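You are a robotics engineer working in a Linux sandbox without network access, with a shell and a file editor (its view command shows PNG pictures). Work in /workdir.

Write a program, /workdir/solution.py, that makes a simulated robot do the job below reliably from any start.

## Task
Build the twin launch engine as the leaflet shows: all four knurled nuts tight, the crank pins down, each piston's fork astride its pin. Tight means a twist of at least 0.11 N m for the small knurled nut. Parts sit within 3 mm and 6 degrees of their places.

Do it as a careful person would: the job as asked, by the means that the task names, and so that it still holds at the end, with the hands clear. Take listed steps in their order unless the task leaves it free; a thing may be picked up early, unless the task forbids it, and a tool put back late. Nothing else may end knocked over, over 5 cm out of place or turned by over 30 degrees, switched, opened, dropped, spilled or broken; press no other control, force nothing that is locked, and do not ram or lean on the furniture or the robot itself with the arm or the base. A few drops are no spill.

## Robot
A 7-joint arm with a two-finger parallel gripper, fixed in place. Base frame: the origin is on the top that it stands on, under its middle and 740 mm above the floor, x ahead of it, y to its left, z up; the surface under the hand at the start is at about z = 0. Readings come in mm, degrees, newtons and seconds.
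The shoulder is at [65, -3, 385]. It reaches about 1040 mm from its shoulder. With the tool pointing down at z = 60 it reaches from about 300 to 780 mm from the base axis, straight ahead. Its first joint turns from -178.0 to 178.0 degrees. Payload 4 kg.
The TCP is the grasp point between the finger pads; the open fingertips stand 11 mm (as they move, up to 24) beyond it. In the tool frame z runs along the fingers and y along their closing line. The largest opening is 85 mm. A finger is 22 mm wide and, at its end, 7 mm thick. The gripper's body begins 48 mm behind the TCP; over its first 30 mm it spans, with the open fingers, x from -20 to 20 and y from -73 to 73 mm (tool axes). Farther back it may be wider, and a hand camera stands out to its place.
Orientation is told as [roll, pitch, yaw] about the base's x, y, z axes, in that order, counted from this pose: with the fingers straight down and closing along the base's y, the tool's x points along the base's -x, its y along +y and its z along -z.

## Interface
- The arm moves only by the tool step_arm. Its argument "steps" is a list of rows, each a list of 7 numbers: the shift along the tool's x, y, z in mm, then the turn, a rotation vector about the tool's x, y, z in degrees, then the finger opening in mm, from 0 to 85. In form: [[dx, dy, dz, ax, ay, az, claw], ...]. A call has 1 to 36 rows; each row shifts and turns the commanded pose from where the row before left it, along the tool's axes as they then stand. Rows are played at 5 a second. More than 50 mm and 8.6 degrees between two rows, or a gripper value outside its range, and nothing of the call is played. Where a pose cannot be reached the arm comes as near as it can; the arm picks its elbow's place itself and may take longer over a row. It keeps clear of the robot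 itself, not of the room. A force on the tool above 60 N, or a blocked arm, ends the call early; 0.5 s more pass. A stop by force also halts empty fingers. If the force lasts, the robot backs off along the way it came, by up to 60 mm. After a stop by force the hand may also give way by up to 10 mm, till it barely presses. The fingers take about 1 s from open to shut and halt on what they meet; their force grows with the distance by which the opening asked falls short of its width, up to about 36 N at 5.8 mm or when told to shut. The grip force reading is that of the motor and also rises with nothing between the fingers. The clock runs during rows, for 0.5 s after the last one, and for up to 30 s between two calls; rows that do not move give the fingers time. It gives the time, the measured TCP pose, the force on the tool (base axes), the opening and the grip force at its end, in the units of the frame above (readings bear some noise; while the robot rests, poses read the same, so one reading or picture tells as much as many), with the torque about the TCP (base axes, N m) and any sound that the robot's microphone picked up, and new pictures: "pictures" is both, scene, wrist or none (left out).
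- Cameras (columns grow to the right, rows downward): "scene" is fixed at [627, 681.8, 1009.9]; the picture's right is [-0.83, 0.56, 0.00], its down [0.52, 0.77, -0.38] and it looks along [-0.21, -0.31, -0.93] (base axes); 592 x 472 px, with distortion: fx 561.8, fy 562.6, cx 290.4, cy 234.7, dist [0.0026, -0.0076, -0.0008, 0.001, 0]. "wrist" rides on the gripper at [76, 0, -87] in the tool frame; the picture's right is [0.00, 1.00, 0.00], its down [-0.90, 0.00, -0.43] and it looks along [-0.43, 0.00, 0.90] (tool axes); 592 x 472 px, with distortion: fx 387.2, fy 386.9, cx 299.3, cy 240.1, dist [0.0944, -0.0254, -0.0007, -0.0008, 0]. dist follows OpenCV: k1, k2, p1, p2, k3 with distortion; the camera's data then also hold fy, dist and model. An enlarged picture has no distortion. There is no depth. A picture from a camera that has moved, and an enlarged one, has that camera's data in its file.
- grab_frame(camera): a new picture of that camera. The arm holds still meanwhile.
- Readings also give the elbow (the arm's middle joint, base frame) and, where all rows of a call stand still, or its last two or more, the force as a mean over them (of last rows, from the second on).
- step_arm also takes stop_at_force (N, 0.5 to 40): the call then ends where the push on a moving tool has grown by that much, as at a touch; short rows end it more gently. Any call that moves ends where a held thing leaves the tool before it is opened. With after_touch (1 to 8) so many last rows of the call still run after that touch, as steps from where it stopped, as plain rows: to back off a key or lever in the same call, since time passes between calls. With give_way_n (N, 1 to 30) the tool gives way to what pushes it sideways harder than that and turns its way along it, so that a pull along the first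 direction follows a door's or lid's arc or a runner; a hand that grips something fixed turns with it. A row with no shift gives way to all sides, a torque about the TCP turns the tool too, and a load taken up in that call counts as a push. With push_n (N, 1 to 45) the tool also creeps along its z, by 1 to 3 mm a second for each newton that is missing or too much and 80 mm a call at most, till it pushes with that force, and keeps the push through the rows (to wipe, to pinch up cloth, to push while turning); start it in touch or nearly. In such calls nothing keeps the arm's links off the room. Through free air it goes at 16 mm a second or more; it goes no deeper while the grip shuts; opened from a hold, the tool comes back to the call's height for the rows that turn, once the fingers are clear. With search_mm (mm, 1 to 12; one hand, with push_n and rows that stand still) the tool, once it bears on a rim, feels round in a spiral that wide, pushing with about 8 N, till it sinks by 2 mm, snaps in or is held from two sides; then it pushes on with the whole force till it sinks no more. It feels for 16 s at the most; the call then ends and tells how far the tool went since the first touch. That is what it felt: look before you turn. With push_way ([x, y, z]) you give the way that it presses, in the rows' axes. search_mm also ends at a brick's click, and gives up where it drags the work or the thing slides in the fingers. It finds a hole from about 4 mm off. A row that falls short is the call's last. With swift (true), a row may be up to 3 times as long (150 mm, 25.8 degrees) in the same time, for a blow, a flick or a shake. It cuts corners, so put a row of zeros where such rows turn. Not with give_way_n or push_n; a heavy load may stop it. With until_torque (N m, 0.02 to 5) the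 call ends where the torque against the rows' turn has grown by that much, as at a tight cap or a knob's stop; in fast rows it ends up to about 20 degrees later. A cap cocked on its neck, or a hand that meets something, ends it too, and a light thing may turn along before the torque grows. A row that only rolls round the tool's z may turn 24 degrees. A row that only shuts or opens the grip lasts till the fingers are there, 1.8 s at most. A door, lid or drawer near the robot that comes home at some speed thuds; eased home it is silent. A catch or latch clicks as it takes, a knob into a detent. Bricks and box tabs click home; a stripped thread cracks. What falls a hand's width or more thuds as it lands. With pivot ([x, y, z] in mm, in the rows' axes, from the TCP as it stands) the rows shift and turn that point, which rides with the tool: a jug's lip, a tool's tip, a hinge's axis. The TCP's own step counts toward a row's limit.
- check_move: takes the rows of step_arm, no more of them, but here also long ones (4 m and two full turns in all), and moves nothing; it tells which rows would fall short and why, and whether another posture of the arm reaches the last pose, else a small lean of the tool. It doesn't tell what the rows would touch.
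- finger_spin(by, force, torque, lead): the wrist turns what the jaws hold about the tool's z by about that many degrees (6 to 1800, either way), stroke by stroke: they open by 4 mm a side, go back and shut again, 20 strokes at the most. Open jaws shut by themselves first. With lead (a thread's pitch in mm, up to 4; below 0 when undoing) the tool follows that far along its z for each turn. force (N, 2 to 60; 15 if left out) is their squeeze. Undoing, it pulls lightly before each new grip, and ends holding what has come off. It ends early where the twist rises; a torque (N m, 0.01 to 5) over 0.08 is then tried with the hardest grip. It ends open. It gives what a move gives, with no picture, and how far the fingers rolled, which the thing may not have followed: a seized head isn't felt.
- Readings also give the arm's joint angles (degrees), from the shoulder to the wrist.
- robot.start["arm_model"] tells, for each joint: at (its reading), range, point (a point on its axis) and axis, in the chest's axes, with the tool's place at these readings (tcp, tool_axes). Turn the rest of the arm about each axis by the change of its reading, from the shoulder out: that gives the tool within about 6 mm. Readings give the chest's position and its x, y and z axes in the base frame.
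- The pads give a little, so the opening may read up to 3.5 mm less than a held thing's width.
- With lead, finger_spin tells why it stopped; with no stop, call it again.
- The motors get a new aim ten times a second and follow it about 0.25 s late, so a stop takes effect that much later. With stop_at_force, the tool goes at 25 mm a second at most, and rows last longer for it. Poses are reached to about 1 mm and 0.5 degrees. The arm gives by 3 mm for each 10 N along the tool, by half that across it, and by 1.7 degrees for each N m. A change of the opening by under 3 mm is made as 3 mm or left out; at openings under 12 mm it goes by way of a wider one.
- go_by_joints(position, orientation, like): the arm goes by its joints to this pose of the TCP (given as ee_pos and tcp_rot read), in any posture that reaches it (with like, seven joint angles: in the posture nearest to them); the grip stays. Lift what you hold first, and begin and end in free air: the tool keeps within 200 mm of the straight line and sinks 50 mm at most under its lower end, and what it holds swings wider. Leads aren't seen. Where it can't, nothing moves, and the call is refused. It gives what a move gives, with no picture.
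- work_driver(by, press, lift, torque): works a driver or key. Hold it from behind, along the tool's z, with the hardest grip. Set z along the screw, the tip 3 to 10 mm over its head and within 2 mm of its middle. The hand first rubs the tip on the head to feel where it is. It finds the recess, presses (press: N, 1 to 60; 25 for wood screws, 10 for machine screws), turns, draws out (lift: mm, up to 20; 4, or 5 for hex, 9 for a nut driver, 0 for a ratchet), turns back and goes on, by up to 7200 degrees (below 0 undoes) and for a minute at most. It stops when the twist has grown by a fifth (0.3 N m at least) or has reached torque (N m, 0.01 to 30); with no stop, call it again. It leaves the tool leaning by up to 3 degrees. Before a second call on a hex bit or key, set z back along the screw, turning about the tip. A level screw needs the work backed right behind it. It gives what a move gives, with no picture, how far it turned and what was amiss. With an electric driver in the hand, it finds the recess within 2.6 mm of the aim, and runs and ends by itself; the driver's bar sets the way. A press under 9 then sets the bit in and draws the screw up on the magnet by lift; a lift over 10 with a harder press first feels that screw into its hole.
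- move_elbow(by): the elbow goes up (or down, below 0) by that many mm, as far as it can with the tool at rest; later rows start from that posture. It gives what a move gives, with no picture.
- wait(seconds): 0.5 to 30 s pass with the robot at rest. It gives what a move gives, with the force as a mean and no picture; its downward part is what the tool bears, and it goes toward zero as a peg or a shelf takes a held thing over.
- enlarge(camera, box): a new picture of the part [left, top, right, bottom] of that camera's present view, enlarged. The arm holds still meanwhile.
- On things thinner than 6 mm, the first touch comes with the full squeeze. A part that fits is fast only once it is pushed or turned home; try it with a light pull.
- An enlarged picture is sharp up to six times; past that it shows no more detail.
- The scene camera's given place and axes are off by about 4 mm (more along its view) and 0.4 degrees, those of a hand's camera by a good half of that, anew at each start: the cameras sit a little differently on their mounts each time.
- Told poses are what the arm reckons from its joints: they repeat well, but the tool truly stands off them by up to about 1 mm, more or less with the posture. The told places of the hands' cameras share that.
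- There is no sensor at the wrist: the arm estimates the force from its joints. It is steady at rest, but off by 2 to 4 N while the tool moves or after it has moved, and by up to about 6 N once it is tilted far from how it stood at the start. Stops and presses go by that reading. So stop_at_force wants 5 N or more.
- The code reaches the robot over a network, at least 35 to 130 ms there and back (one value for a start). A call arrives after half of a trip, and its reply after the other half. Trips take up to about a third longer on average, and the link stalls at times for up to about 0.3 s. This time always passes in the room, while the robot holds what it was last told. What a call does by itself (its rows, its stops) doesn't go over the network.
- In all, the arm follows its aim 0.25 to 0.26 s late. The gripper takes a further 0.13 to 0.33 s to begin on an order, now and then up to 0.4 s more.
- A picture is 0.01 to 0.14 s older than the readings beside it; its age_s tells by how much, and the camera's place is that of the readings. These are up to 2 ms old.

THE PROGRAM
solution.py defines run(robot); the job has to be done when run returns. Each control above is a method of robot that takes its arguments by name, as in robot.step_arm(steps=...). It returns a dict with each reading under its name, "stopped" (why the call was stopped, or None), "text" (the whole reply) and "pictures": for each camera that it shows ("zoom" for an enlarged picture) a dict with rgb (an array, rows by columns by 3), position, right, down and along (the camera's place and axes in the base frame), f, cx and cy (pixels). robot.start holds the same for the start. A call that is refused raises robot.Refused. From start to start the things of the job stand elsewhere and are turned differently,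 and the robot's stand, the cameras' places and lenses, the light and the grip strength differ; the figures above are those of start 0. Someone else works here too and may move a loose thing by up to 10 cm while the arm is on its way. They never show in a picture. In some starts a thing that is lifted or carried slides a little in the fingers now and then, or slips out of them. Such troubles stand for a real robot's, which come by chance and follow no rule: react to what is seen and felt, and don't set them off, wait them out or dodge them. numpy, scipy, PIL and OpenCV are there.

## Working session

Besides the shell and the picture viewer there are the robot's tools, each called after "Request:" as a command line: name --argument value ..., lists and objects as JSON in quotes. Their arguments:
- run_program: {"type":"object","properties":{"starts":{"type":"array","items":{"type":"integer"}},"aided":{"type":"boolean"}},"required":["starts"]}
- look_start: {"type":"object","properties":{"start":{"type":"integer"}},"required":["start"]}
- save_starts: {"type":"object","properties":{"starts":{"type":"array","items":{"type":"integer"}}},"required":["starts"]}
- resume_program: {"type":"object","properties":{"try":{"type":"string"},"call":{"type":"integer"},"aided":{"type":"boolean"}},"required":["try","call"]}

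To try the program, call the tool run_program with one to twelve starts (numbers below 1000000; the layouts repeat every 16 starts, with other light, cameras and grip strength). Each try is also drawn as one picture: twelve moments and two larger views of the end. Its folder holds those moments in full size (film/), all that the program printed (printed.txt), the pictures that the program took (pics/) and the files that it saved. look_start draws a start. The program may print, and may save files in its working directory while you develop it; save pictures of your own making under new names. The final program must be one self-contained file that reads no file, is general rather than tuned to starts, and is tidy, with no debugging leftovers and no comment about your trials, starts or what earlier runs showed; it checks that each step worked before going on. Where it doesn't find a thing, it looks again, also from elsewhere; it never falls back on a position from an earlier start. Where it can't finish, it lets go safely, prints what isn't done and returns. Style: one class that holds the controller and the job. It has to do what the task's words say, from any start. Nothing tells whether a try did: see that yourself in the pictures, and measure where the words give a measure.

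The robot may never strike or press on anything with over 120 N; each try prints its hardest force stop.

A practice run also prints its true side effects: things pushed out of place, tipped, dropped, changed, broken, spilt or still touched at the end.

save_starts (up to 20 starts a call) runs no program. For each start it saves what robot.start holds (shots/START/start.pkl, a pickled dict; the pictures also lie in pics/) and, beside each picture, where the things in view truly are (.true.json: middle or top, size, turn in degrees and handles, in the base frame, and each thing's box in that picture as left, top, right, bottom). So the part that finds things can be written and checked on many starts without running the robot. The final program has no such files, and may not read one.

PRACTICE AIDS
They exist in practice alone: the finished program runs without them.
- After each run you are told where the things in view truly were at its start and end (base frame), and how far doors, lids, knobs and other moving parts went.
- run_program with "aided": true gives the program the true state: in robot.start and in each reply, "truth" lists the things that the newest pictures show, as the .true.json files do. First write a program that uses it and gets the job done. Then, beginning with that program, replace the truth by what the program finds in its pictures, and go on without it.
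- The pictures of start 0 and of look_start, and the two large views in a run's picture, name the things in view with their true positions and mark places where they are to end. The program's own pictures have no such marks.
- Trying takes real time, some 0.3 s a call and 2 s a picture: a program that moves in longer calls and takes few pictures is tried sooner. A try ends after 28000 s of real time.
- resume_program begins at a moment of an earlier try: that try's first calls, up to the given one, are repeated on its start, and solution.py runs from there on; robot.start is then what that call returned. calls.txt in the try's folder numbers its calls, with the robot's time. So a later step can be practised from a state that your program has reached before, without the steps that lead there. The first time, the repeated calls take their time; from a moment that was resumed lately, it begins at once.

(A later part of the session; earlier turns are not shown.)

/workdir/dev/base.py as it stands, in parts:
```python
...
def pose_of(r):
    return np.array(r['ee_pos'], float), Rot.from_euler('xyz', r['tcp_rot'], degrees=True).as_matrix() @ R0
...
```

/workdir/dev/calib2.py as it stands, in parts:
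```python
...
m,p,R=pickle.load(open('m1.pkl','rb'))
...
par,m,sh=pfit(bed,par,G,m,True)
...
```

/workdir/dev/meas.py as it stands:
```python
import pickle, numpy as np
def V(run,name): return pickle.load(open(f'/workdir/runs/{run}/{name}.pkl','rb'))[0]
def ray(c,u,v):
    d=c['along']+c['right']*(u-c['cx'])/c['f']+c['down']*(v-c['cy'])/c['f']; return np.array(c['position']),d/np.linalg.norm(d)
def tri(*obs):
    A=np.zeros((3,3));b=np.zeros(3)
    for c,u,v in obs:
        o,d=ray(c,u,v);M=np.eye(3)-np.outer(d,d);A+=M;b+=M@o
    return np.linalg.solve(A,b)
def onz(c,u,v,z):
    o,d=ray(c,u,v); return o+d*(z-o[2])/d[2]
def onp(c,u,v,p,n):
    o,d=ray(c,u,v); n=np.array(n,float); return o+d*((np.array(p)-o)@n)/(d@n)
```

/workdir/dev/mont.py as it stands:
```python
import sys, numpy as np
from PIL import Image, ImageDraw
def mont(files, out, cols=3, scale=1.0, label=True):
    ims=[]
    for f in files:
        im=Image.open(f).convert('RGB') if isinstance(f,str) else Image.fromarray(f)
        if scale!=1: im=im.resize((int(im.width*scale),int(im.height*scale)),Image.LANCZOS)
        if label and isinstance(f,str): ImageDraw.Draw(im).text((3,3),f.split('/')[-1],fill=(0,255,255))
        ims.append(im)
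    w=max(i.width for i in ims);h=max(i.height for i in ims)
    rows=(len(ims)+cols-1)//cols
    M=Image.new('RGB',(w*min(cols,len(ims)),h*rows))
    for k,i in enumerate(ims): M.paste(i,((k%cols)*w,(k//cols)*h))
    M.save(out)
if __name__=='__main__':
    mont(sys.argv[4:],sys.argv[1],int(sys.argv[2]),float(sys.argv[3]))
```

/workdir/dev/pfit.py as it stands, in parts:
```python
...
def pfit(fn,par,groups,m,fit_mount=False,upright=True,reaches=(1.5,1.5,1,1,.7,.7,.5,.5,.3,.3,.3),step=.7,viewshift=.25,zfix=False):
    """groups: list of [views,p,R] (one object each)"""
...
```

View /workdir/pics/m.png

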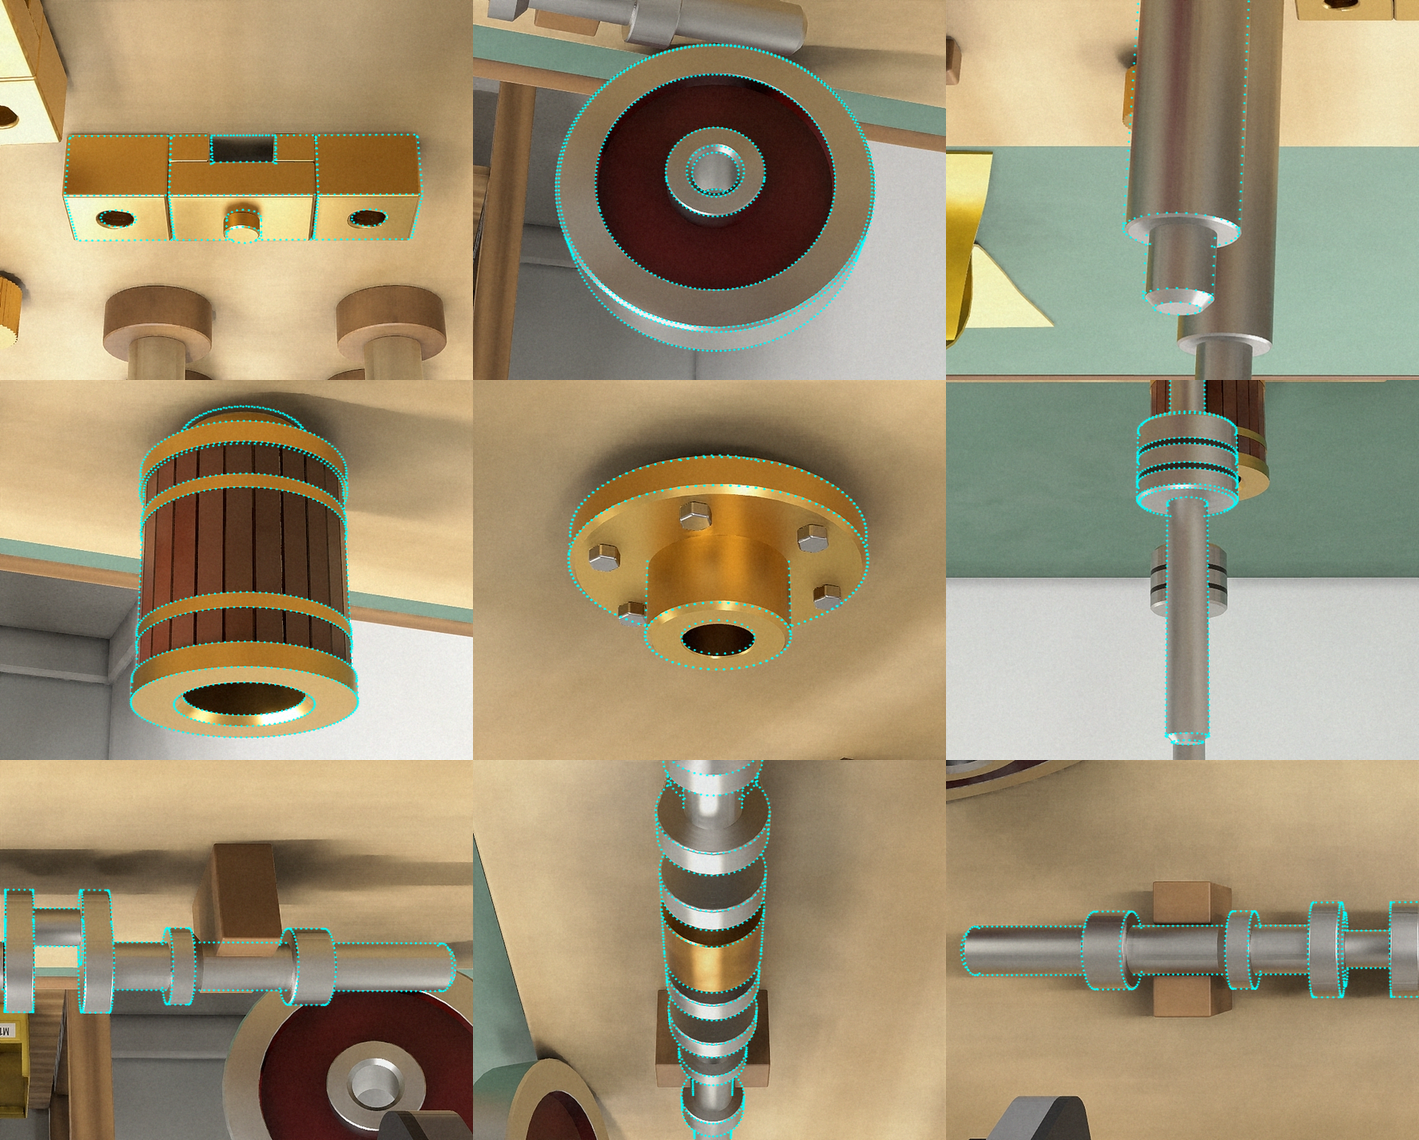

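```bash
cd /workdir/dev
cat > truthlib.py <<'EOF'
import json, pickle, numpy as np
from scipy.spatial.transform import Rotation as Rot
def things(s): return json.load(open(f'/workdir/shots/{s%16}/pics/000_scene.true.json'))['things']
def bedframe(s):
    t=things(s);pl=[x for x in t if 'platform' in x['name']][0]
    R=Rot.from_euler('z',pl['yaw'],degrees=True).as_matrix()
    return np.array(pl['centre'])-R@[-262,57,24],R
EOF
python3 - <<'EOF'
from truthlib import *
from meas import *
import cv2
from mont import mont
np.set_printoptions(precision=0,suppress=True)
ims=[]
for s in range(16):
    p,R=bedframe(s); print(s,p,round(np.degrees(np.arctan2(R[1,0],R[0,0]))),'robot in bed frame',(np.array([60,0,0])-p)@R)
for s in (3,8,6,10):
    c=pickle.load(open(f'../shots/{s}/start.pkl','rb'))['pictures']['scene'];p,R=bedframe(s)
    u,v=np.meshgrid(np.arange(-700,700,1.6),np.arange(560,-320,-1.6))
    P=np.dstack([u,v,0*u+12])@R.T+p-c['position'];z=P@c['along']
    im=cv2.remap(c['rgb'],(c['cx']+c['f']*(P@c['right'])/z).astype('f'),(c['cy']+c['fy']*(P@c['down'])/z).astype('f'),cv2.INTER_CUBIC)
    for a in range(-600,700,100):
        for b in range(-300,600,100): cv2.drawMarker(im,(int((a+700)/1.6),int((560-b)/1.6)),(0,255,255) if a or b else (255,0,255),cv2.MARKER_CROSS,6)
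    ims.append(im)
mont(ims,'../pics/m.png',2)
EOF
```

```text
0 [425. 270.   0.] -180 robot in bed frame [365. 270.   0.]
1 [420. 325.   0.] 90 robot in bed frame [-325.  360.    0.]
2 [420. 325.   0.] 90 robot in bed frame [-325.  360.    0.]
3 [491.  33.   0.] 135 robot in bed frame [282. 328.   0.]
4 [562. -38.   0.] 135 robot in bed frame [382. 328.   0.]
5 [375. 420.   0.] -180 robot in bed frame [315. 420.   0.]
6 [492. -38.   0.] 135 robot in bed frame [333. 278.   0.]
7 [456.  -3.   0.] 135 robot in bed frame [282. 278.   0.]
8 [456. -74.   0.] 135 robot in bed frame [333. 227.   0.]
9 [386. -67.   0.] 45 robot in bed frame [-183.  278.    0.]
10 [492. -38.   0.] 135 robot in bed frame [333. 278.   0.]
11 [425. 270.   0.] -180 robot in bed frame [365. 270.   0.]
12 [456.  -3.   0.] 135 robot in bed frame [282. 278.   0.]
13 [375. 370.   0.] 180 robot in bed frame [315. 370.   0.]
14 [492. -38.   0.] 135 robot in bed frame [333. 278.   0.]
15 [456.  -3.   0.] 135 robot in bed frame [282. 278.   0.]
```

View /workdir/pics/m.png

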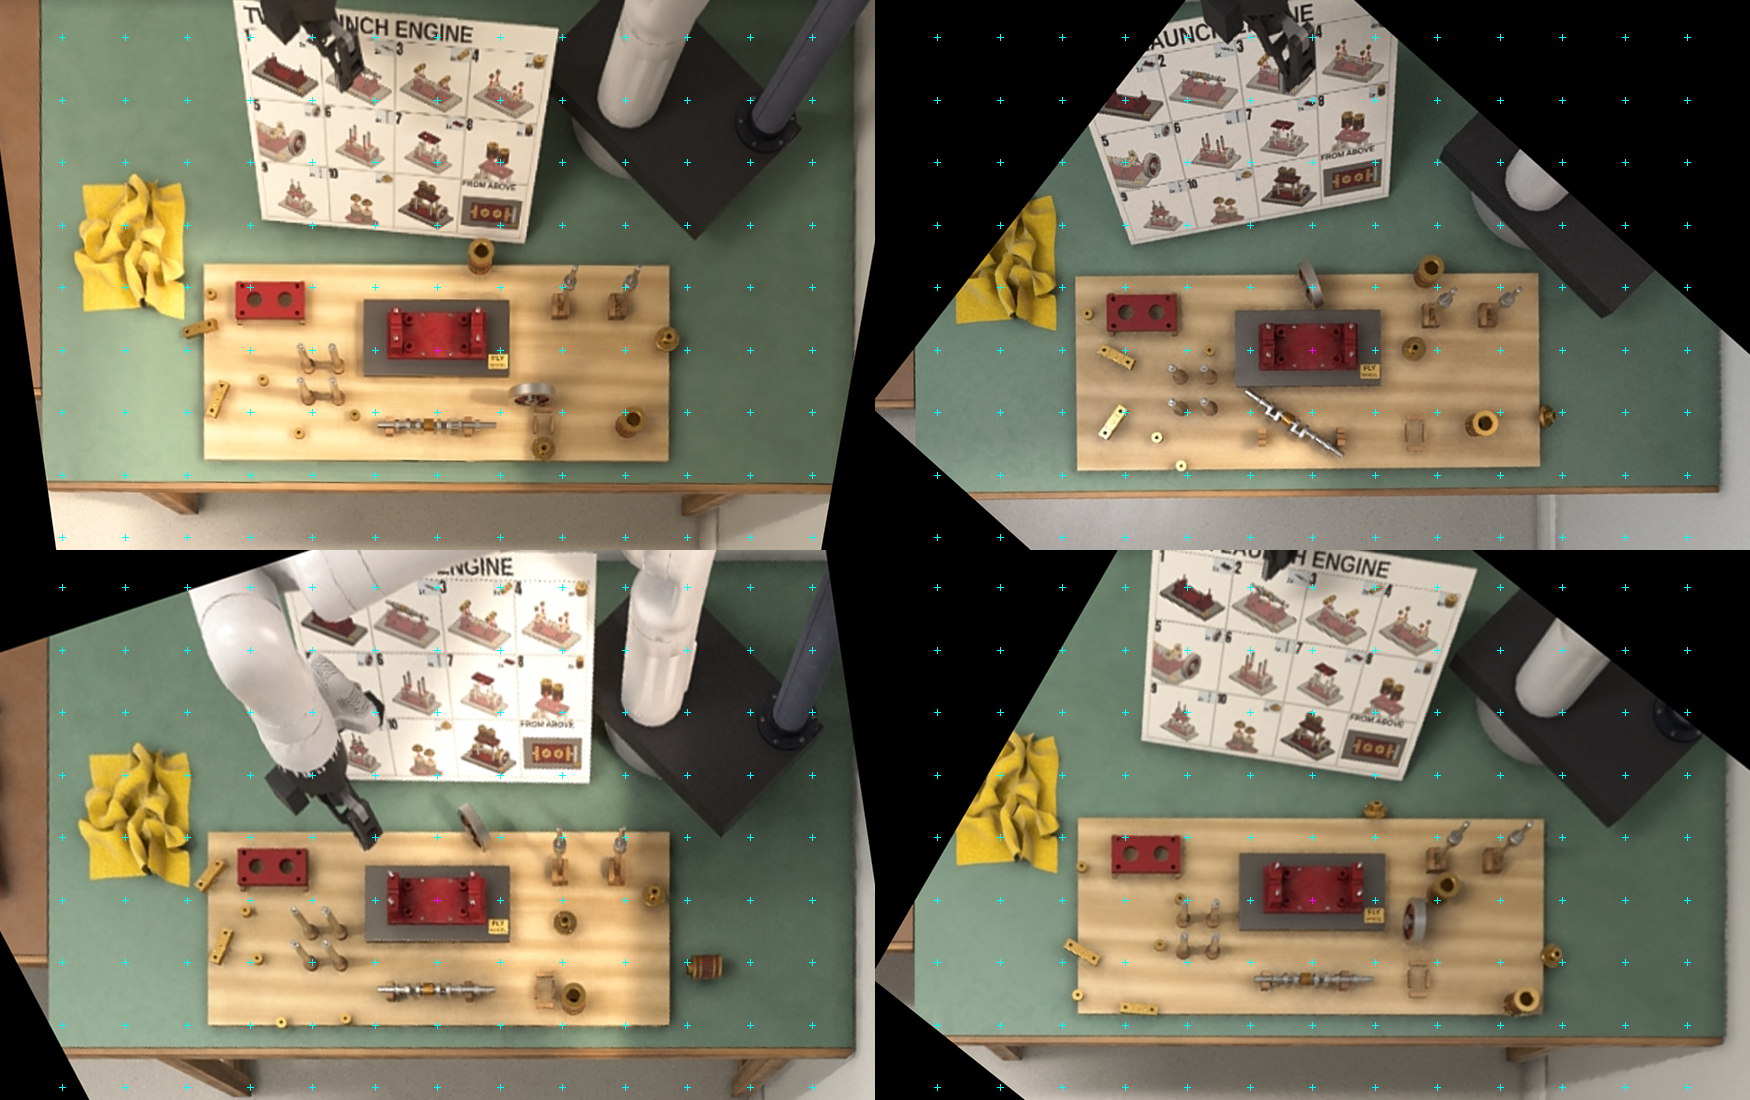

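```bash
cd /workdir/dev; python3 - <<'EOF'
from truthlib import *
from base import pose_of
import cv2
from mont import mont
np.set_printoptions(precision=3,suppress=True,linewidth=200)
for s in range(16):
    d=pickle.load(open(f'../shots/{s}/start.pkl','rb'));c=d['pictures']['wrist'];p,R=pose_of(d)
    print(s,((c['position']-p)@R).round(1),c['right']@R,c['along']@R,c['f'],c['cx'],c['cy'],c['dist'][:2],c['rgb'].shape)
ims=[]
for s in (3,6,2,13,9,15):
    c=pickle.load(open(f'../shots/{s}/start.pkl','rb'))['pictures']['scene']
    u,v=np.meshgrid(np.arange(-300,300,1.6),np.arange(300,-300,-1.6))
    P=np.dstack([u,v,0*u+100])-c['position'];z=P@c['along']
    im=cv2.remap(c['rgb'],(c['cx']+c['f']*(P@c['right'])/z).astype('f'),(c['cy']+c['fy']*(P@c['down'])/z).astype('f'),cv2.INTER_CUBIC)
    for a in range(-300,300,100):
        for b in range(-300,300,100): cv2.drawMarker(im,(int((a+300)/1.6),int((300-b)/1.6)),(0,255,255) if a or b else (255,0,255),cv2.MARKER_CROSS,6)
    ims.append(im)
mont(ims,'../pics/m.png',3)
EOF
```

```text
0 [ 75.4   0.2 -87.1] [0.001 1.    0.001] [-0.429 -0.     0.903] 387.2 299.3 240.1 [ 0.094 -0.025] (472, 592, 3)
1 [ 75.   -0.3 -87.1] [-0.001  1.    -0.001] [-0.43   0.     0.903] 387.2 299.3 240.1 [ 0.094 -0.025] (472, 592, 3)
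2 [ 76.    0.3 -87.1] [-0.001  1.    -0.001] [-0.43   0.     0.903] 387.2 299.3 240.1 [ 0.094 -0.025] (472, 592, 3)
3 [ 75.2   0.2 -87.3] [0.    1.    0.001] [-0.431 -0.     0.902] 387.2 299.3 240.1 [ 0.094 -0.025] (472, 592, 3)
4 [ 75.9  -0.6 -87.2] [ 0.     1.    -0.001] [-0.43   0.001  0.903] 387.2 299.3 240.1 [ 0.094 -0.025] (472, 592, 3)
5 [ 74.9  -0.5 -86.8] [0.001 1.    0.   ] [-0.43   0.001  0.903] 387.2 299.3 240.1 [ 0.094 -0.025] (472, 592, 3)
6 [ 76.4   0.3 -87. ] [-0.001  1.     0.001] [-0.43  -0.002  0.903] 387.2 299.3 240.1 [ 0.094 -0.025] (472, 592, 3)
7 [ 76.2   0.  -87.1] [ 0.     1.    -0.001] [-0.429  0.001  0.903] 387.2 299.3 240.1 [ 0.094 -0.025] (472, 592, 3)
8 [ 76.2   0.1 -87.1] [-0.     1.     0.001] [-0.429 -0.001  0.903] 387.2 299.3 240.1 [ 0.094 -0.025] (472, 592, 3)
9 [ 76.1  -0.4 -87.2] [0.002 1.    0.001] [-0.429  0.     0.903] 387.2 299.3 240.1 [ 0.094 -0.025] (472, 592, 3)
10 [ 75.   -0.1 -86.9] [0.    1.    0.001] [-0.43  -0.     0.903] 387.2 299.3 240.1 [ 0.094 -0.025] (472, 592, 3)
11 [ 76.5  -0.4 -87.3] [ 0.     1.    -0.001] [-0.432  0.001  0.902] 387.2 299.3 240.1 [ 0.094 -0.025] (472, 592, 3)
12 [ 75.6   0.9 -87.2] [0.    1.    0.001] [-0.43  -0.     0.903] 387.2 299.3 240.1 [ 0.094 -0.025] (472, 592, 3)
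13 [ 75.4   0.6 -86.6] [-0.001  1.    -0.001] [-0.432  0.     0.902] 387.2 299.3 240.1 [ 0.094 -0.025] (472, 592, 3)
14 [ 75.9  -0.6 -86.8] [-0.     1.    -0.001] [-0.43   0.001  0.903] 387.2 299.3 240.1 [ 0.094 -0.025] (472, 592, 3)
15 [ 75.4   0.1 -86.8] [-0.001  1.    -0.   ] [-0.43  -0.     0.903] 387.2 299.3 240.1 [ 0.094 -0.025] (472, 592, 3)
```

View /workdir/pics/m.png

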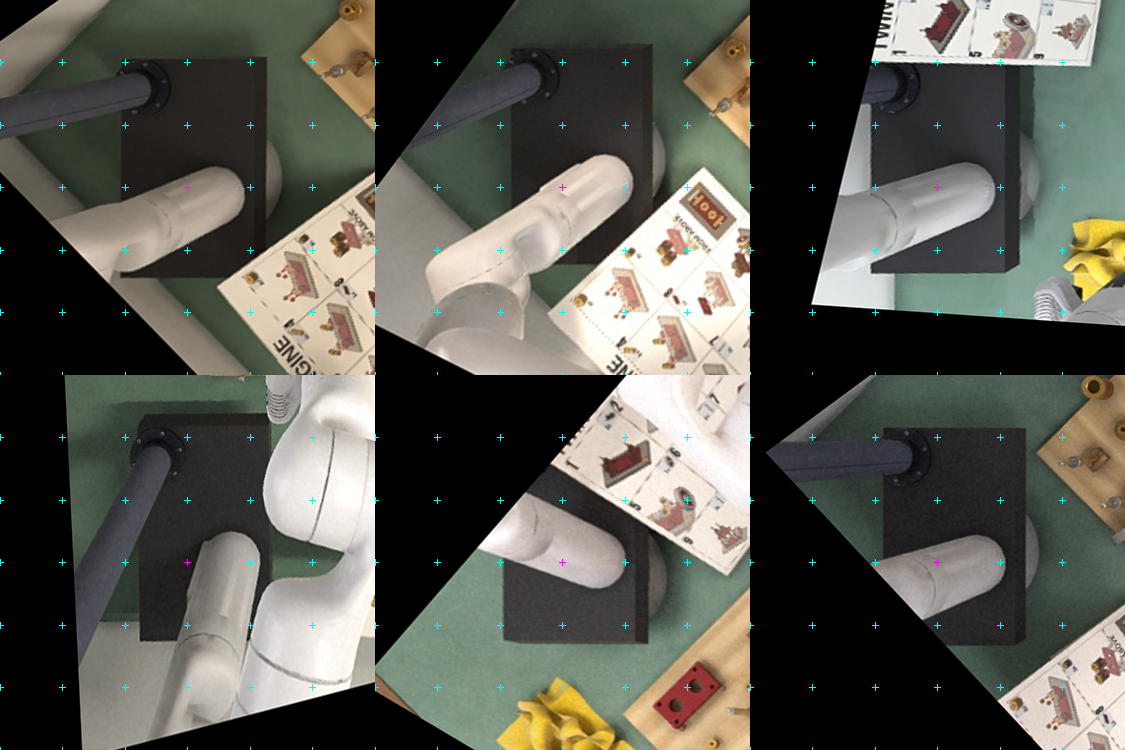

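```bash
cd /workdir/dev; python3 - <<'EOF'
import pickle,glob,numpy as np
from scipy.spatial.transform import Rotation as Rot
np.set_printoptions(precision=2,suppress=True,linewidth=200)
import os
A=[]
for f in sorted(glob.glob('../runs/005_start1/*.pkl'),key=os.path.getmtime):
    if 'grip' in f: continue
    c,p,R=pickle.load(open(f,'rb'))[:3]
    M=R.T@np.array([c['right'],c['down'],c['along']]).T
    A.append([*((c['position']-p)@R),*np.degrees((Rot.from_matrix(M)*Rot.from_matrix(np.array([[0,1,0],[-.903,0,-.43],[-.43,0,.903]]).T).inv()).as_rotvec())])
    print(f.split('/')[-1][:-4].ljust(14),np.array(A[-1]),c['age_s'])
print(np.mean(A,0),np.std(A,0))
EOF
```

```text
wheel_a        [ 75.56  -0.95 -87.16  -0.02  -0.02  -0.  ] 0.042
wheel_b        [ 75.63  -0.51 -86.58  -0.01   0.02   0.04] 0.05
cyl_side       [ 75.42  -0.77 -86.28   0.02  -0.06  -0.02] 0.04
head_side      [ 76.05  -0.87 -87.21   0.01  -0.07  -0.03] 0.033
head_top       [ 75.13   0.29 -86.86  -0.01  -0.04   0.08] 0.034
pis_side       [ 75.16  -0.54 -87.36   0.08   0.02   0.02] 0.039
pis_side_a     [ 75.16  -0.54 -87.36   0.11   0.04  -0.03] 0.042
pis_side_b     [ 75.15  -0.44 -87.22   0.11   0.05  -0.02] 0.045
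pil_side       [ 75.74   0.7  -86.93   0.01  -0.03  -0.  ] 0.047
pil_side_a     [ 75.34   0.8  -87.25  -0.02   0.1   -0.01] 0.03
pil_side_b     [ 75.2    0.7  -87.26  -0.     0.12  -0.02] 0.043
plat_top       [ 75.94  -0.55 -87.25   0.02  -0.12   0.05] 0.049
plat_side      [ 76.5   -0.25 -87.37   0.03   0.01   0.02] 0.035
keep_side      [ 75.69  -0.45 -87.08   0.     0.03   0.05] 0.025
keep_top       [ 76.34  -0.1  -86.63  -0.01  -0.02  -0.03] 0.048
crank_side     [ 75.48  -0.21 -86.72  -0.06  -0.04   0.  ] 0.038
crank_side_a   [ 75.42   0.09 -86.79  -0.12  -0.02   0.  ] 0.021
crank_side_b   [ 75.34   0.09 -86.73  -0.14  -0.01   0.  ] 0.037
crank_end      [ 75.66  -0.4  -87.01  -0.03   0.05   0.03] 0.026
bed_end        [ 75.61   0.32 -87.02  -0.01  -0.02  -0.01] 0.044
bed_top2       [ 75.78   0.56 -86.84  -0.    -0.07   0.07] 0.027
bed_top3       [ 75.4   -0.49 -86.52   0.02   0.03   0.05] 0.047
bed_side2      [ 76.21  -0.08 -87.41  -0.     0.02   0.03] 0.049
fing85         [ 76.     0.62 -86.7   -0.05  -0.06   0.05] 0.037
fing60         [ 76.     0.62 -86.8   -0.05  -0.06   0.05] 0.021
fing40         [ 76.     0.62 -86.8   -0.05  -0.06   0.05] 0.027
fing20         [ 76.     0.62 -86.8   -0.05  -0.06   0.04] 0.044
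fing10         [ 76.     0.62 -86.8   -0.05  -0.06   0.05] 0.027
fing0          [ 76.     0.62 -86.8   -0.05  -0.06   0.04] 0.021
[ 75.69   0.   -86.95  -0.01  -0.01   0.02] [0.37 0.55 0.29 0.05 0.05 0.03]
```

```bash
cd /workdir
mkdir -p src; cat > src/10_head.py <<'EOF'
"""Builds the twin launch engine: finds each part with the cameras, plans a grip and fits it.

Lengths are in mm, angles in degrees, poses are 4 x 4 matrices in the robot's base frame.
"""
import itertools
from functools import lru_cache
from types import SimpleNamespace as Record

import cv2
import numpy as np
from scipy import ndimage
from scipy.spatial.transform import Rotation

X, Y, Z = np.eye(3)
BOTH = (-1, 1)


# ---------------------------------------------------------------- poses

def shift(*vector):
    pose = np.eye(4)
    pose[:3, 3] = vector
    return pose


def turn(axis, angle):
    pose = np.eye(4)
    pose[:3, :3] = cv2.Rodrigues(np.asarray(axis, float) * np.radians(angle))[0]
    return pose


def frame(position, axes):
    pose = shift(*position)
    pose[:3, :3] = axes
    return pose


def inverse(pose):
    return frame(-pose[:3, 3] @ pose[:3, :3], pose[:3, :3].T)


def carry(pose, points):
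    return np.asarray(points) @ pose[:3, :3].T + pose[:3, 3]


def within(pose, points):
    return (np.asarray(points) - pose[:3, 3]) @ pose[:3, :3]


def turn_vector(axes):
    return np.degrees(Rotation.from_matrix(axes).as_rotvec())


def nudged(pose, step):
    """The pose shifted by step[:3] and turned about its origin by step[3:] (radians)."""
    return frame(pose[:3, 3] + step[:3], cv2.Rodrigues(np.array(step[3:], float))[0] @ pose[:3, :3])


def length(vectors):
    return np.linalg.norm(vectors, axis=-1)


def unit(vectors):
    return vectors / (length(vectors)[..., None] + 1e-12)


def angle_between(a, b):
    return np.degrees(np.arccos(np.clip(np.dot(a, b), -1, 1)))


def grid(*ranges):
    return np.stack(np.meshgrid(*ranges, indexing="ij"), -1).reshape(-1, len(ranges))


# ---------------------------------------------------------------- solids

def rod(colour, radius, low, high, at=(0, 0), axis=2, bevel=0.0):
    """A cylinder along one axis. The colour "hole" cuts; a bevel below 0 is a countersink."""
    axes = np.roll(np.eye(3), axis + 1, 0)
    return Record(colour=colour, round=True, bevel=bevel, pose=frame(axes @ [*at, (low + high) / 2], axes),
                  half=np.array([radius, radius, abs(high - low) / 2]))


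def box(colour, x, y, z, pose=np.eye(4)):
    """A block. Each extent is a (low, high) pair or a half width."""
    ends = np.array([e if isinstance(e, tuple) else (-e, e) for e in (x, y, z)], float)
    return Record(colour=colour, round=False, bevel=0.0, pose=pose @ shift(*ends.mean(1)),
                  half=np.abs(ends[:, 1] - ends[:, 0]) / 2)


def solid_distance(solid, points):
    local = np.abs(within(solid.pose, points))
    if solid.round:
        a, b = np.hypot(local[..., 0], local[..., 1]) - solid.half[0], local[..., 2] - solid.half[2]
        plain = np.hypot(np.maximum(a, 0), np.maximum(b, 0)) + np.minimum(np.maximum(a, b), 0)
        return np.maximum(plain, (a + b + solid.bevel) * 0.707) if solid.bevel > 0 else plain
    local -= solid.half
    return length(np.maximum(local, 0)) + np.minimum(local.max(-1), 0)


def distance(shape, points):
    """Signed distance from a shape's surface."""
    result = np.min([solid_distance(s, points) for s in shape.solids], 0)
    for hole in shape.holes:
        result = np.maximum(result, -solid_distance(hole, points))
    return result


def ray_span(solid, origins, ways, shrink):
    """Where rays enter and leave a solid; they miss where the first exceeds the second."""
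    start, way = within(solid.pose, origins).T, (ways @ solid.pose[:3, :3]).T + 1e-9
    half = (solid.half - shrink)[:, None]
    a, b = (-half - start) / way, (half - start) / way
    low, high = np.minimum(a, b), np.maximum(a, b)
    if not solid.round:
        return low.max(0), high.min(0)
    square = way[0] ** 2 + way[1] ** 2
    middle = -(start[0] * way[0] + start[1] * way[1]) / square
    root = np.sqrt(np.maximum(middle ** 2 - (start[0] ** 2 + start[1] ** 2 - half[0] ** 2) / square, 0))
    return np.maximum(low[2], middle - root), np.minimum(high[2], middle + root)


def hidden(shape, points, eye, swell=0.0):
    """Which points the shape hides from the eye."""
    ways = eye - points
    far = length(ways)
    ways = ways / far[:, None]
    result = np.zeros(len(points), bool)
    low, high = ray_span(shape.bounds, points, ways, -swell - 0.1)
    near = np.flatnonzero(np.minimum(high, far) > np.maximum(low, 0))
    if len(near):
        points, ways, far = points[near], ways[near], far[near]
        gaps = [ray_span(h, points, ways, swell - 0.15) for h in shape.holes]
        for solid in shape.solids:
            low, high = ray_span(solid, points, ways, 0.1 + solid.bevel / 2 - swell)
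            low, high = np.maximum(low, 0), np.minimum(high, far)
            hit = high > low + 0.05
            for enter, leave in gaps:
                hit &= (enter > low + 0.9) | (leave < high - 0.9)
            result[near] |= hit
    return result


def spread(half, step):
    count = max(1, round(2 * half / step))
    return ((np.arange(count) + 0.5) / count * 2 - 1) * half


def ring(radius, step):
    angles = np.linspace(0.05, 2 * np.pi + 0.05, max(8, int(2 * np.pi * radius / step)), endpoint=False)
    return np.c_[np.cos(angles), np.sin(angles), 0 * angles]


def solid_edges(solid, step):
    """Points on a solid's sharp edges, and the edges' directions."""
    half, bevel, found = solid.half, solid.bevel, []
    if solid.round:
        rims = {(half[0] - bevel, half[2]), (half[0], half[2] - abs(bevel))}
        for (radius, height), side in itertools.product(sorted(rims), BOTH):
            out = ring(radius, step)
            found.append((out * radius + side * height * Z, np.cross(Z, out)))
    else:
        for axis, a, b in itertools.product(range(3), BOTH, BOTH):
            points = np.roll(grid(spread(half[axis], step) / half[axis], [a], [b]), axis, 1) * half
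            found.append((points, np.tile(np.eye(3)[axis], (len(points), 1))))
    points, ways = map(np.vstack, zip(*found))
    return carry(solid.pose, points), ways @ solid.pose[:3, :3].T


def solid_skin(solid, step):
    """Points spread over a solid's faces."""
    half = solid.half
    if solid.round:
        found = [ring(half[0], step) * half[0] + z * Z for z in spread(half[2], step)]
        found += [ring(r, step) * r + side * half[2] * Z for side in BOTH
                  for r in spread(half[0] / 2, step) + half[0] / 2]
    else:
        found = [grid(*[[-h, h] if i == axis else spread(h, step) for i, h in enumerate(half)])
                 for axis in range(3)]
    return carry(solid.pose, np.vstack(found))


def make_shape(items, step=1.0):
    """A body of solids and holes, with the samples that sight and clearance checks need."""
    shape = Record(solids=[s for s in items if s.colour != "hole"],
                   holes=[s for s in items if s.colour == "hole"], step=step)
    points, ways = map(np.vstack, zip(*[solid_edges(s, step) for s in items]))
    keep = distance(shape, points) > -0.12
    keep &= np.min([solid_distance(s, points) for s in shape.solids], 0) < 0.12
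    keep &= distance(shape, points) < 0.12
    shape.edges, shape.ways = points[keep], ways[keep]
    shape.flanks = np.array([[*carry(s.pose, z * Z), *(side * s.pose[:3, 2]), s.half[0]]
                             for s in shape.solids if s.round for side in BOTH
                             for z in spread(s.half[2] - s.bevel, step)]).reshape(-1, 7)
    skins = [solid_skin(s, 2.5 * step) for s in shape.solids]
    colours = np.concatenate([[s.colour] * len(p) for s, p in zip(shape.solids, skins)])
    keep = np.abs(distance(shape, np.vstack(skins))) < 0.1
    shape.skin, shape.colours = np.vstack(skins)[keep], colours[keep]
    shape.points = np.vstack([shape.skin, shape.edges[::2]])
    shape.bounds = box("", *zip(shape.edges.min(0), shape.edges.max(0)))
    shape.middle = shape.bounds.pose[:3, 3]
    shape.radius = length(shape.edges - shape.middle).max()
    return shape


def outline(shape, eyes, every=1):
    """Edge and contour points, their directions and whether they show, for each of the eyes."""
    eyes = np.reshape(eyes, (-1, 1, 3))
    flanks = shape.flanks[::every | 1]
    centre, axis, radius = flanks[:, :3], flanks[:, 3:6], flanks[:, 6:]
    away = eyes - centre
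    away -= axis * (away * axis).sum(-1, keepdims=True)
    sine = np.minimum(radius / (length(away)[..., None] + 1e-9), 1)
    away = unit(away)
    contour = centre + radius * (sine * away + np.sqrt(1 - sine ** 2) * np.cross(axis, away))
    edges = shape.edges[::every | 1]
    points = np.concatenate([np.broadcast_to(edges, (len(eyes), *edges.shape)), contour], 1)
    shows = ~hidden(shape, points.reshape(-1, 3), np.repeat(eyes[:, 0], points.shape[1], 0))
    shows = shows.reshape(points.shape[:2])
    shows[:, len(edges):] &= sine[..., 0] < 0.9
    return points, np.vstack([shape.ways[::every | 1], axis]), shows

EOF
cat > src/20_models.py <<'EOF'

# ---------------------------------------------------------------- the kit
# Kit frame: on the mat under the engine's middle, x towards the FLY WHEEL label, z up.

BOARD_TOP, SHAFT_HEIGHT, SOCKET_TOP = 12.0, 66.0, 45.3
STUDS = [(62 * a, 21 * b) for a in BOTH for b in BOTH]
SOCKETS = [(43 * a, 21 * b) for a in BOTH for b in BOTH]
PILLAR_STANDS = [(x, y) for x in (-203, -156) for y in (-43, -93)]
PISTON_HOLDERS = [(195, 50), (285, 50)]
CRANK_REST, PLATFORM_REST, WHEEL_REST = (-12, -140), (-262, 57), (165, -140)
LEAFLET_SLOPE = 50.0

SHAPES = {
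    "bed": make_shape(
        [box("grey", 114.8, 59.8, (12, 26)), box("red", 77, 35.7, (26, 36))]
        + [box("red", (54.1 * a, 69.9 * a), 29.9, (36, SHAFT_HEIGHT)) for a in BOTH]
        + [rod("hole", 5.2, -70, 70, (0, SHAFT_HEIGHT), axis=0)]
        + [rod("steel", 2.5, SHAFT_HEIGHT, 88.7, at, bevel=1.2) for at in STUDS]
        + [rod("red", 7.87, 36, SOCKET_TOP, at) for at in SOCKETS]
        + [rod("hole", 3.7, 36, SOCKET_TOP, at, bevel=-1.15) for at in SOCKETS]
        + [rod("steel", 2.3, 36, 39, (22 * a, 30 * b)) for a in BOTH for b in BOTH], 1.5),
    "board": make_shape([box("wood", 370, (-195, 115), (0, BOARD_TOP))], 6.0),
    "rests": make_shape(
        [rod("block", 11.7, 12, 21, at) for at in PILLAR_STANDS]
        + [box("block", 11.7, 17.3, (12, 32), shift(*at, 0)) for at in PISTON_HOLDERS]
        + [box("hole", 3.7, 9.2, (12, 32), shift(*at, 0)) for at in PISTON_HOLDERS]
        + [box("block", (56 * a, 68 * a), 14, (12, 34), shift(*CRANK_REST, 0)) for a in BOTH]
        + [rod("hole", 5.3, -68, 68, (0, 34), axis=0) for _ in ()]
        + [box("block", (46 * a, 54 * a), 34, (12, 19), shift(*PLATFORM_REST, 0)) for a in BOTH]
        + [box("block", 12, (22 * a, 28 * a), (12, 19), shift(*WHEEL_REST, 0)) for a in BOTH]
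        + [box("block", (12 * a, 16 * a), 12, (12, 19), shift(*WHEEL_REST, 0)) for a in BOTH], 2.0),
    "cloth": make_shape([box("cloth", (-580, -400), (30, 250), (0, 25))], 12.0),
    "leaflet": make_shape([box("paper", 210, (0, 330), (-4, 0), turn(X, LEAFLET_SLOPE))], 6.0),
    "stand": make_shape([box("dark", (-90, 122), (-130, 215), (65, 102)), rod("grey", 110, 0, 65),
                         rod("dark", 45, 100, 900, (-45, 165)), rod("paper", 55, 100, 440, (60, 0))], 20.0),
    "crank": make_shape(
        [rod("brass", 9.9, -8, 8, axis=0), rod("steel", 5, -14, 14, axis=0),
         rod("steel", 5, -80.3, -34, axis=0, bevel=1), rod("steel", 5, 34, 105.5, axis=0, bevel=1),
         rod("steel", 8, 72.2, 79.8, axis=0)]
        + [rod("steel", 8, 47 * a, 51.5 * a, axis=0) for a in BOTH]
        + [rod("steel", 4, 18 * a, 30 * a, (0, -9), axis=0) for a in BOTH]
        + [rod("steel", radius, low * a, (low + 5.8) * a, (0, drop), axis=0) for a in BOTH
           for low in (13.1, 29.1) for radius, drop in ((9.8, 0), (8, -9))]),
    "keep": make_shape(
        [box("brass", 7.85, (12 * a, 28.85 * a), 5.85) for a in BOTH]
        + [box("brass", 7.85, 12, 5.85), box("hole", 7.85, 5.35, (-5.85, -0.7)), rod("brass", 2.9, 5.85, 9)]
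        + [rod("hole", 2.95, -5.85, 5.85, (0, 21 * a)) for a in BOTH]),
    "nut": make_shape([rod("brass", 8.3, -6, 6), rod("hole", 2.8, -6, 6)], 0.7),
    "wheel": make_shape(
        [rod("steel", 35.9, -8.1, 8.1, bevel=0.8), rod("red", 26.9, -8.15, 8.15), rod("steel", 11, -11, 11),
         rod("hole", 5.2, -11, 11, bevel=-1.1)], 1.3),
    "pillar": make_shape([rod("steel", 6, -39.5, 39.5), rod("steel", 3.55, -47.5, 47.5, bevel=1.15)]),
    "platform": make_shape(
        [box("red", 54, 28, 5)] + [rod("hole", 12.2, -5, 5, (24 * a, 0)) for a in BOTH]
        + [rod("hole", 3.85, -5, 5, at) for at in SOCKETS], 1.3),
    "cylinder": make_shape(
        [rod("brass", 12, 0, 10, bevel=1.5), rod("stave", 18, 11, 47), rod("hole", 10.2, 0, 51, bevel=-1.5)]
        + [rod("brass", 18.7, low, low + 4) for low in (7, 47)]
        + [rod("brass", 18.25, low, low + 2.5) for low in (17, 38.5)], 1.3),
    "piston": make_shape(
        [box("brass", 3.25, 8.6, (0, 19)), box("hole", 3.25, 4.3, (0, 13)), rod("steel", 3.5, 19, 88),
         rod("steel", 9.95, 88, 103.5, bevel=0.6), rod("steel", 4, 100, 149, bevel=1.1)]
        + [rod("dark", 10, low, low + 1.2) for low in (93.5, 98.5)]),
    "head": make_shape(
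        [rod("brass", 10, 0, 8, bevel=1.2), rod("brass", 19, 6, 11, bevel=0.6),
         rod("brass", 9, 9, 21, bevel=0.6), rod("hole", 4.5, 0, 21)]),
}


# ---------------------------------------------------------------- the robot

SHOULDER = np.array([60.0, 0.0, 385.0])
UPPER_ARM, FOREARM, HAND = 421.0, 314.5, 309.5
FINGERS_DOWN = turn(Y, 180)
CAMERA = frame([75.7, 0, -87], turn(Y, -25.45)[:3, :3] @ turn(Z, 90)[:3, :3])
FULL_OPENING = 85.0


def fingertip(opening):
    """How far the fingertips stand beyond the TCP; the linkage pushes them out as it shuts."""
    return np.sqrt(57.5 ** 2 - (opening / 2 - 5.7) ** 2) - 33.0


def link(half_width, half_thickness, start, end):
    """A bar of the finger linkage between two (y, z) pivots."""
    way = np.subtract(end, start)
    pose = shift(0, *start) @ turn(X, np.degrees(np.arctan2(way[1], way[0])))
    return box("dark", half_width, (-half_thickness, length(way) + half_thickness), half_thickness, pose)


@lru_cache(None)
def hand_shape(opening):
    """The gripper at an opening. Its probes are points with the room that each one needs."""
    half, tip = opening / 2, fingertip(opening)
    swing = np.radians(-6.7 + 46 * (1 - opening / FULL_OPENING))
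    knuckle = np.array([30.6 + 31.7 * np.cos(swing), -83.5 + 31.7 * np.sin(swing)])
    pads, links = [], []
    for side in BOTH:
        mirror = np.array([side, 1])
        heel, toe = mirror * (half + 25.5, tip - 51), mirror * (half + 7.5, tip - 44.5)
        pads += [box("dark", 11, (side * half, side * (half + 7.5)), (tip - 37.5, tip)),
                 box("dark", 8, (side * (half + 7.5), side * (half + 13)), (tip - 40, tip - 9))]
        links += [link(13.5, 6, toe, heel), link(19.5, 6, mirror * (13.2, -77.5), toe),
                  link(13.5, 6, mirror * knuckle, heel)]
    body = [box("dark", 30, 42, (-100, -64)), rod("dark", 46, -250, -100),
            box("dark", (62, 100), 16, (-122, -84)), box("dark", (-68, -30), 20, (-128, -80)),
            box("paper", (40, 85), 46, (-170, -138))]
    shape = make_shape(pads + links, 2.0)
    groups = [(make_shape(solids, step).points, room)
              for solids, step, room in ((pads, 1.6, 0.0), (links, 3.5, 2.5), (body, 6.0, 7.0))]
    shape.probes = np.vstack([points for points, _ in groups])
    shape.room = np.concatenate([np.full(len(points), room) for points, room in groups])
    return shape


def arm_links(joints):
    """Elbow, wrist and tool pose at the given joint angles."""
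    q = joints
    upper = shift(*SHOULDER) @ turn(Z, q[0]) @ turn(Y, q[1]) @ shift(0, 0, UPPER_ARM)
    fore = upper @ turn(Z, -q[2]) @ turn(Y, q[3]) @ shift(0, 0, FOREARM)
    tool = fore @ turn(Z, -q[4]) @ turn(Y, q[5]) @ turn(Z, 180 - q[6]) @ shift(0, 0, HAND)
    return upper[:3, 3], fore[:3, 3], tool


def postures(tool):
    """Joint angles that reach a tool pose with the elbow high, each with how awkward it is."""
    reach = carry(tool, -HAND * Z) - SHOULDER
    span = length(reach)
    if not 256 < span < UPPER_ARM + FOREARM - 4:
        return []
    bend = 180 - np.degrees(np.arccos((UPPER_ARM ** 2 + FOREARM ** 2 - span ** 2) / (2 * UPPER_ARM * FOREARM)))
    lift = np.degrees(np.arccos((UPPER_ARM ** 2 + span ** 2 - FOREARM ** 2) / (2 * UPPER_ARM * span)))
    highest = carry(turn(unit(np.cross(reach, Z)), lift), reach / span)
    found = []
    for swivel in (0, -20, 20, -40, 40):
        upper = carry(turn(reach / span, swivel), highest)
        q = [np.degrees(np.arctan2(upper[1], upper[0])), angle_between(upper, Z)]
        axes = turn(Z, q[0]) @ turn(Y, q[1])
        fore = within(axes, reach - UPPER_ARM * upper)
        q += [-np.degrees(np.arctan2(fore[1], fore[0])), bend]
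        rest = (axes @ turn(Z, -q[2]) @ turn(Y, bend)).T @ tool
        for side in BOTH:
            wrist = np.degrees([-np.arctan2(side * rest[1, 2], side * rest[0, 2]),
                                side * np.arccos(np.clip(rest[2, 2], -1, 1)),
                                np.arctan2(side * rest[2, 1], side * rest[2, 0])])
            if (np.abs(wrist) < (160, 112, 160)).all():
                awkward = (abs(swivel) / 40 + (wrist[0] / 110) ** 2 + max(0, 30 - abs(wrist[1])) / 12
                           + max(0, 35 - bend) / 20 + max(0, abs(wrist[2]) - 120) / 60)
                found.append((awkward, np.array([*q, *wrist])))
    return sorted(found, key=lambda entry: entry[0])

EOF
cat > dev/build.sh <<'EOF'
#!/bin/bash
# usage: build.sh [dev override file]
cd /workdir; cat src/*.py > dev/sol.py; cp dev/sol.py solution.py
if [ -n "$1" ]; then cat "$1" >> solution.py; fi
EOF
chmod +x dev/build.sh; dev/build.sh; cd dev; cat > t_hand.py <<'EOF'
import time;t=time.time()
from sol import *
print('load',time.time()-t)
import pickle
from mont import mont
for k,s in SHAPES.items(): print(k,len(s.edges),len(s.flanks),len(s.skin),end='; ')
t=time.time();h=hand_shape(40);print(len(h.probes),time.time()-t)
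T=shift(520,200,300)@turn(Z,90)@FINGERS_DOWN;t=time.time();ps=postures(T);print(ps[0],time.time()-t,np.abs(arm_links(ps[0][1])[2]-T).max())
ims=[]
for n,w in (('gripx0_85',85),('gripx0_20',20),('gripx1_85',85),('grip0',85),('fing40',40),('fing10',10)):
    c,p,R=pickle.load(open(f'../runs/005_start1/{n}.pkl','rb'))[:3]
    C=frame(c['position'],np.array([c['right'],c['down'],c['along']]).T);T=frame(p,R)
    im=c['rgb'].copy();h=hand_shape(w)
    if 'fing' in n:
        P,_,s=outline(h,within(T,C[:3,3]));P=P[0][s[0]]
        K=np.array([[c['f'],0,c['cx']],[0,c['fy'],c['cy']],[0,0,1]]);im=cv2.undistort(im,K,c['dist']);im=(255*(im/255)**.6).astype('uint8')
    else: P=h.probes[::3]
    q=within(C,carry(T,P));uv=q[:,:2]/q[:,2:]*c['f']+[c['cx'],c['cy']]
    for u,v in uv[q[:,2]>10].astype(int): cv2.circle(im,(int(u),int(v)),1,(0,255,255),-1)
    ims.append(im)
mont(ims,'../pics/m.png',3,.9)
EOF
python3 t_hand.py
```

```text
load 0.8556880950927734
bed 2928 176 8034; board 708 0 2198; rests 1664 32 1036; cloth 140 0 110; leaflet 504 0 1332; stand 220 120 320; crank 1418 492 1926; keep 804 6 732; nut 198 34 355; wheel 1160 82 1509; pillar 148 344 566; platform 912 0 1422; cylinder 1145 86 1033; piston 853 264 937; head 749 42 614; 2123 0.030880451202392578
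(np.float64(4.20528039431472e-33), array([ 2.34985657e+01,  3.11687261e+01, -5.63323382e-15,  8.43982238e+01,
       -7.13329466e-15,  6.44330501e+01, -1.13498566e+02])) 0.0029916763305664062 5.684341886080801e-13
```

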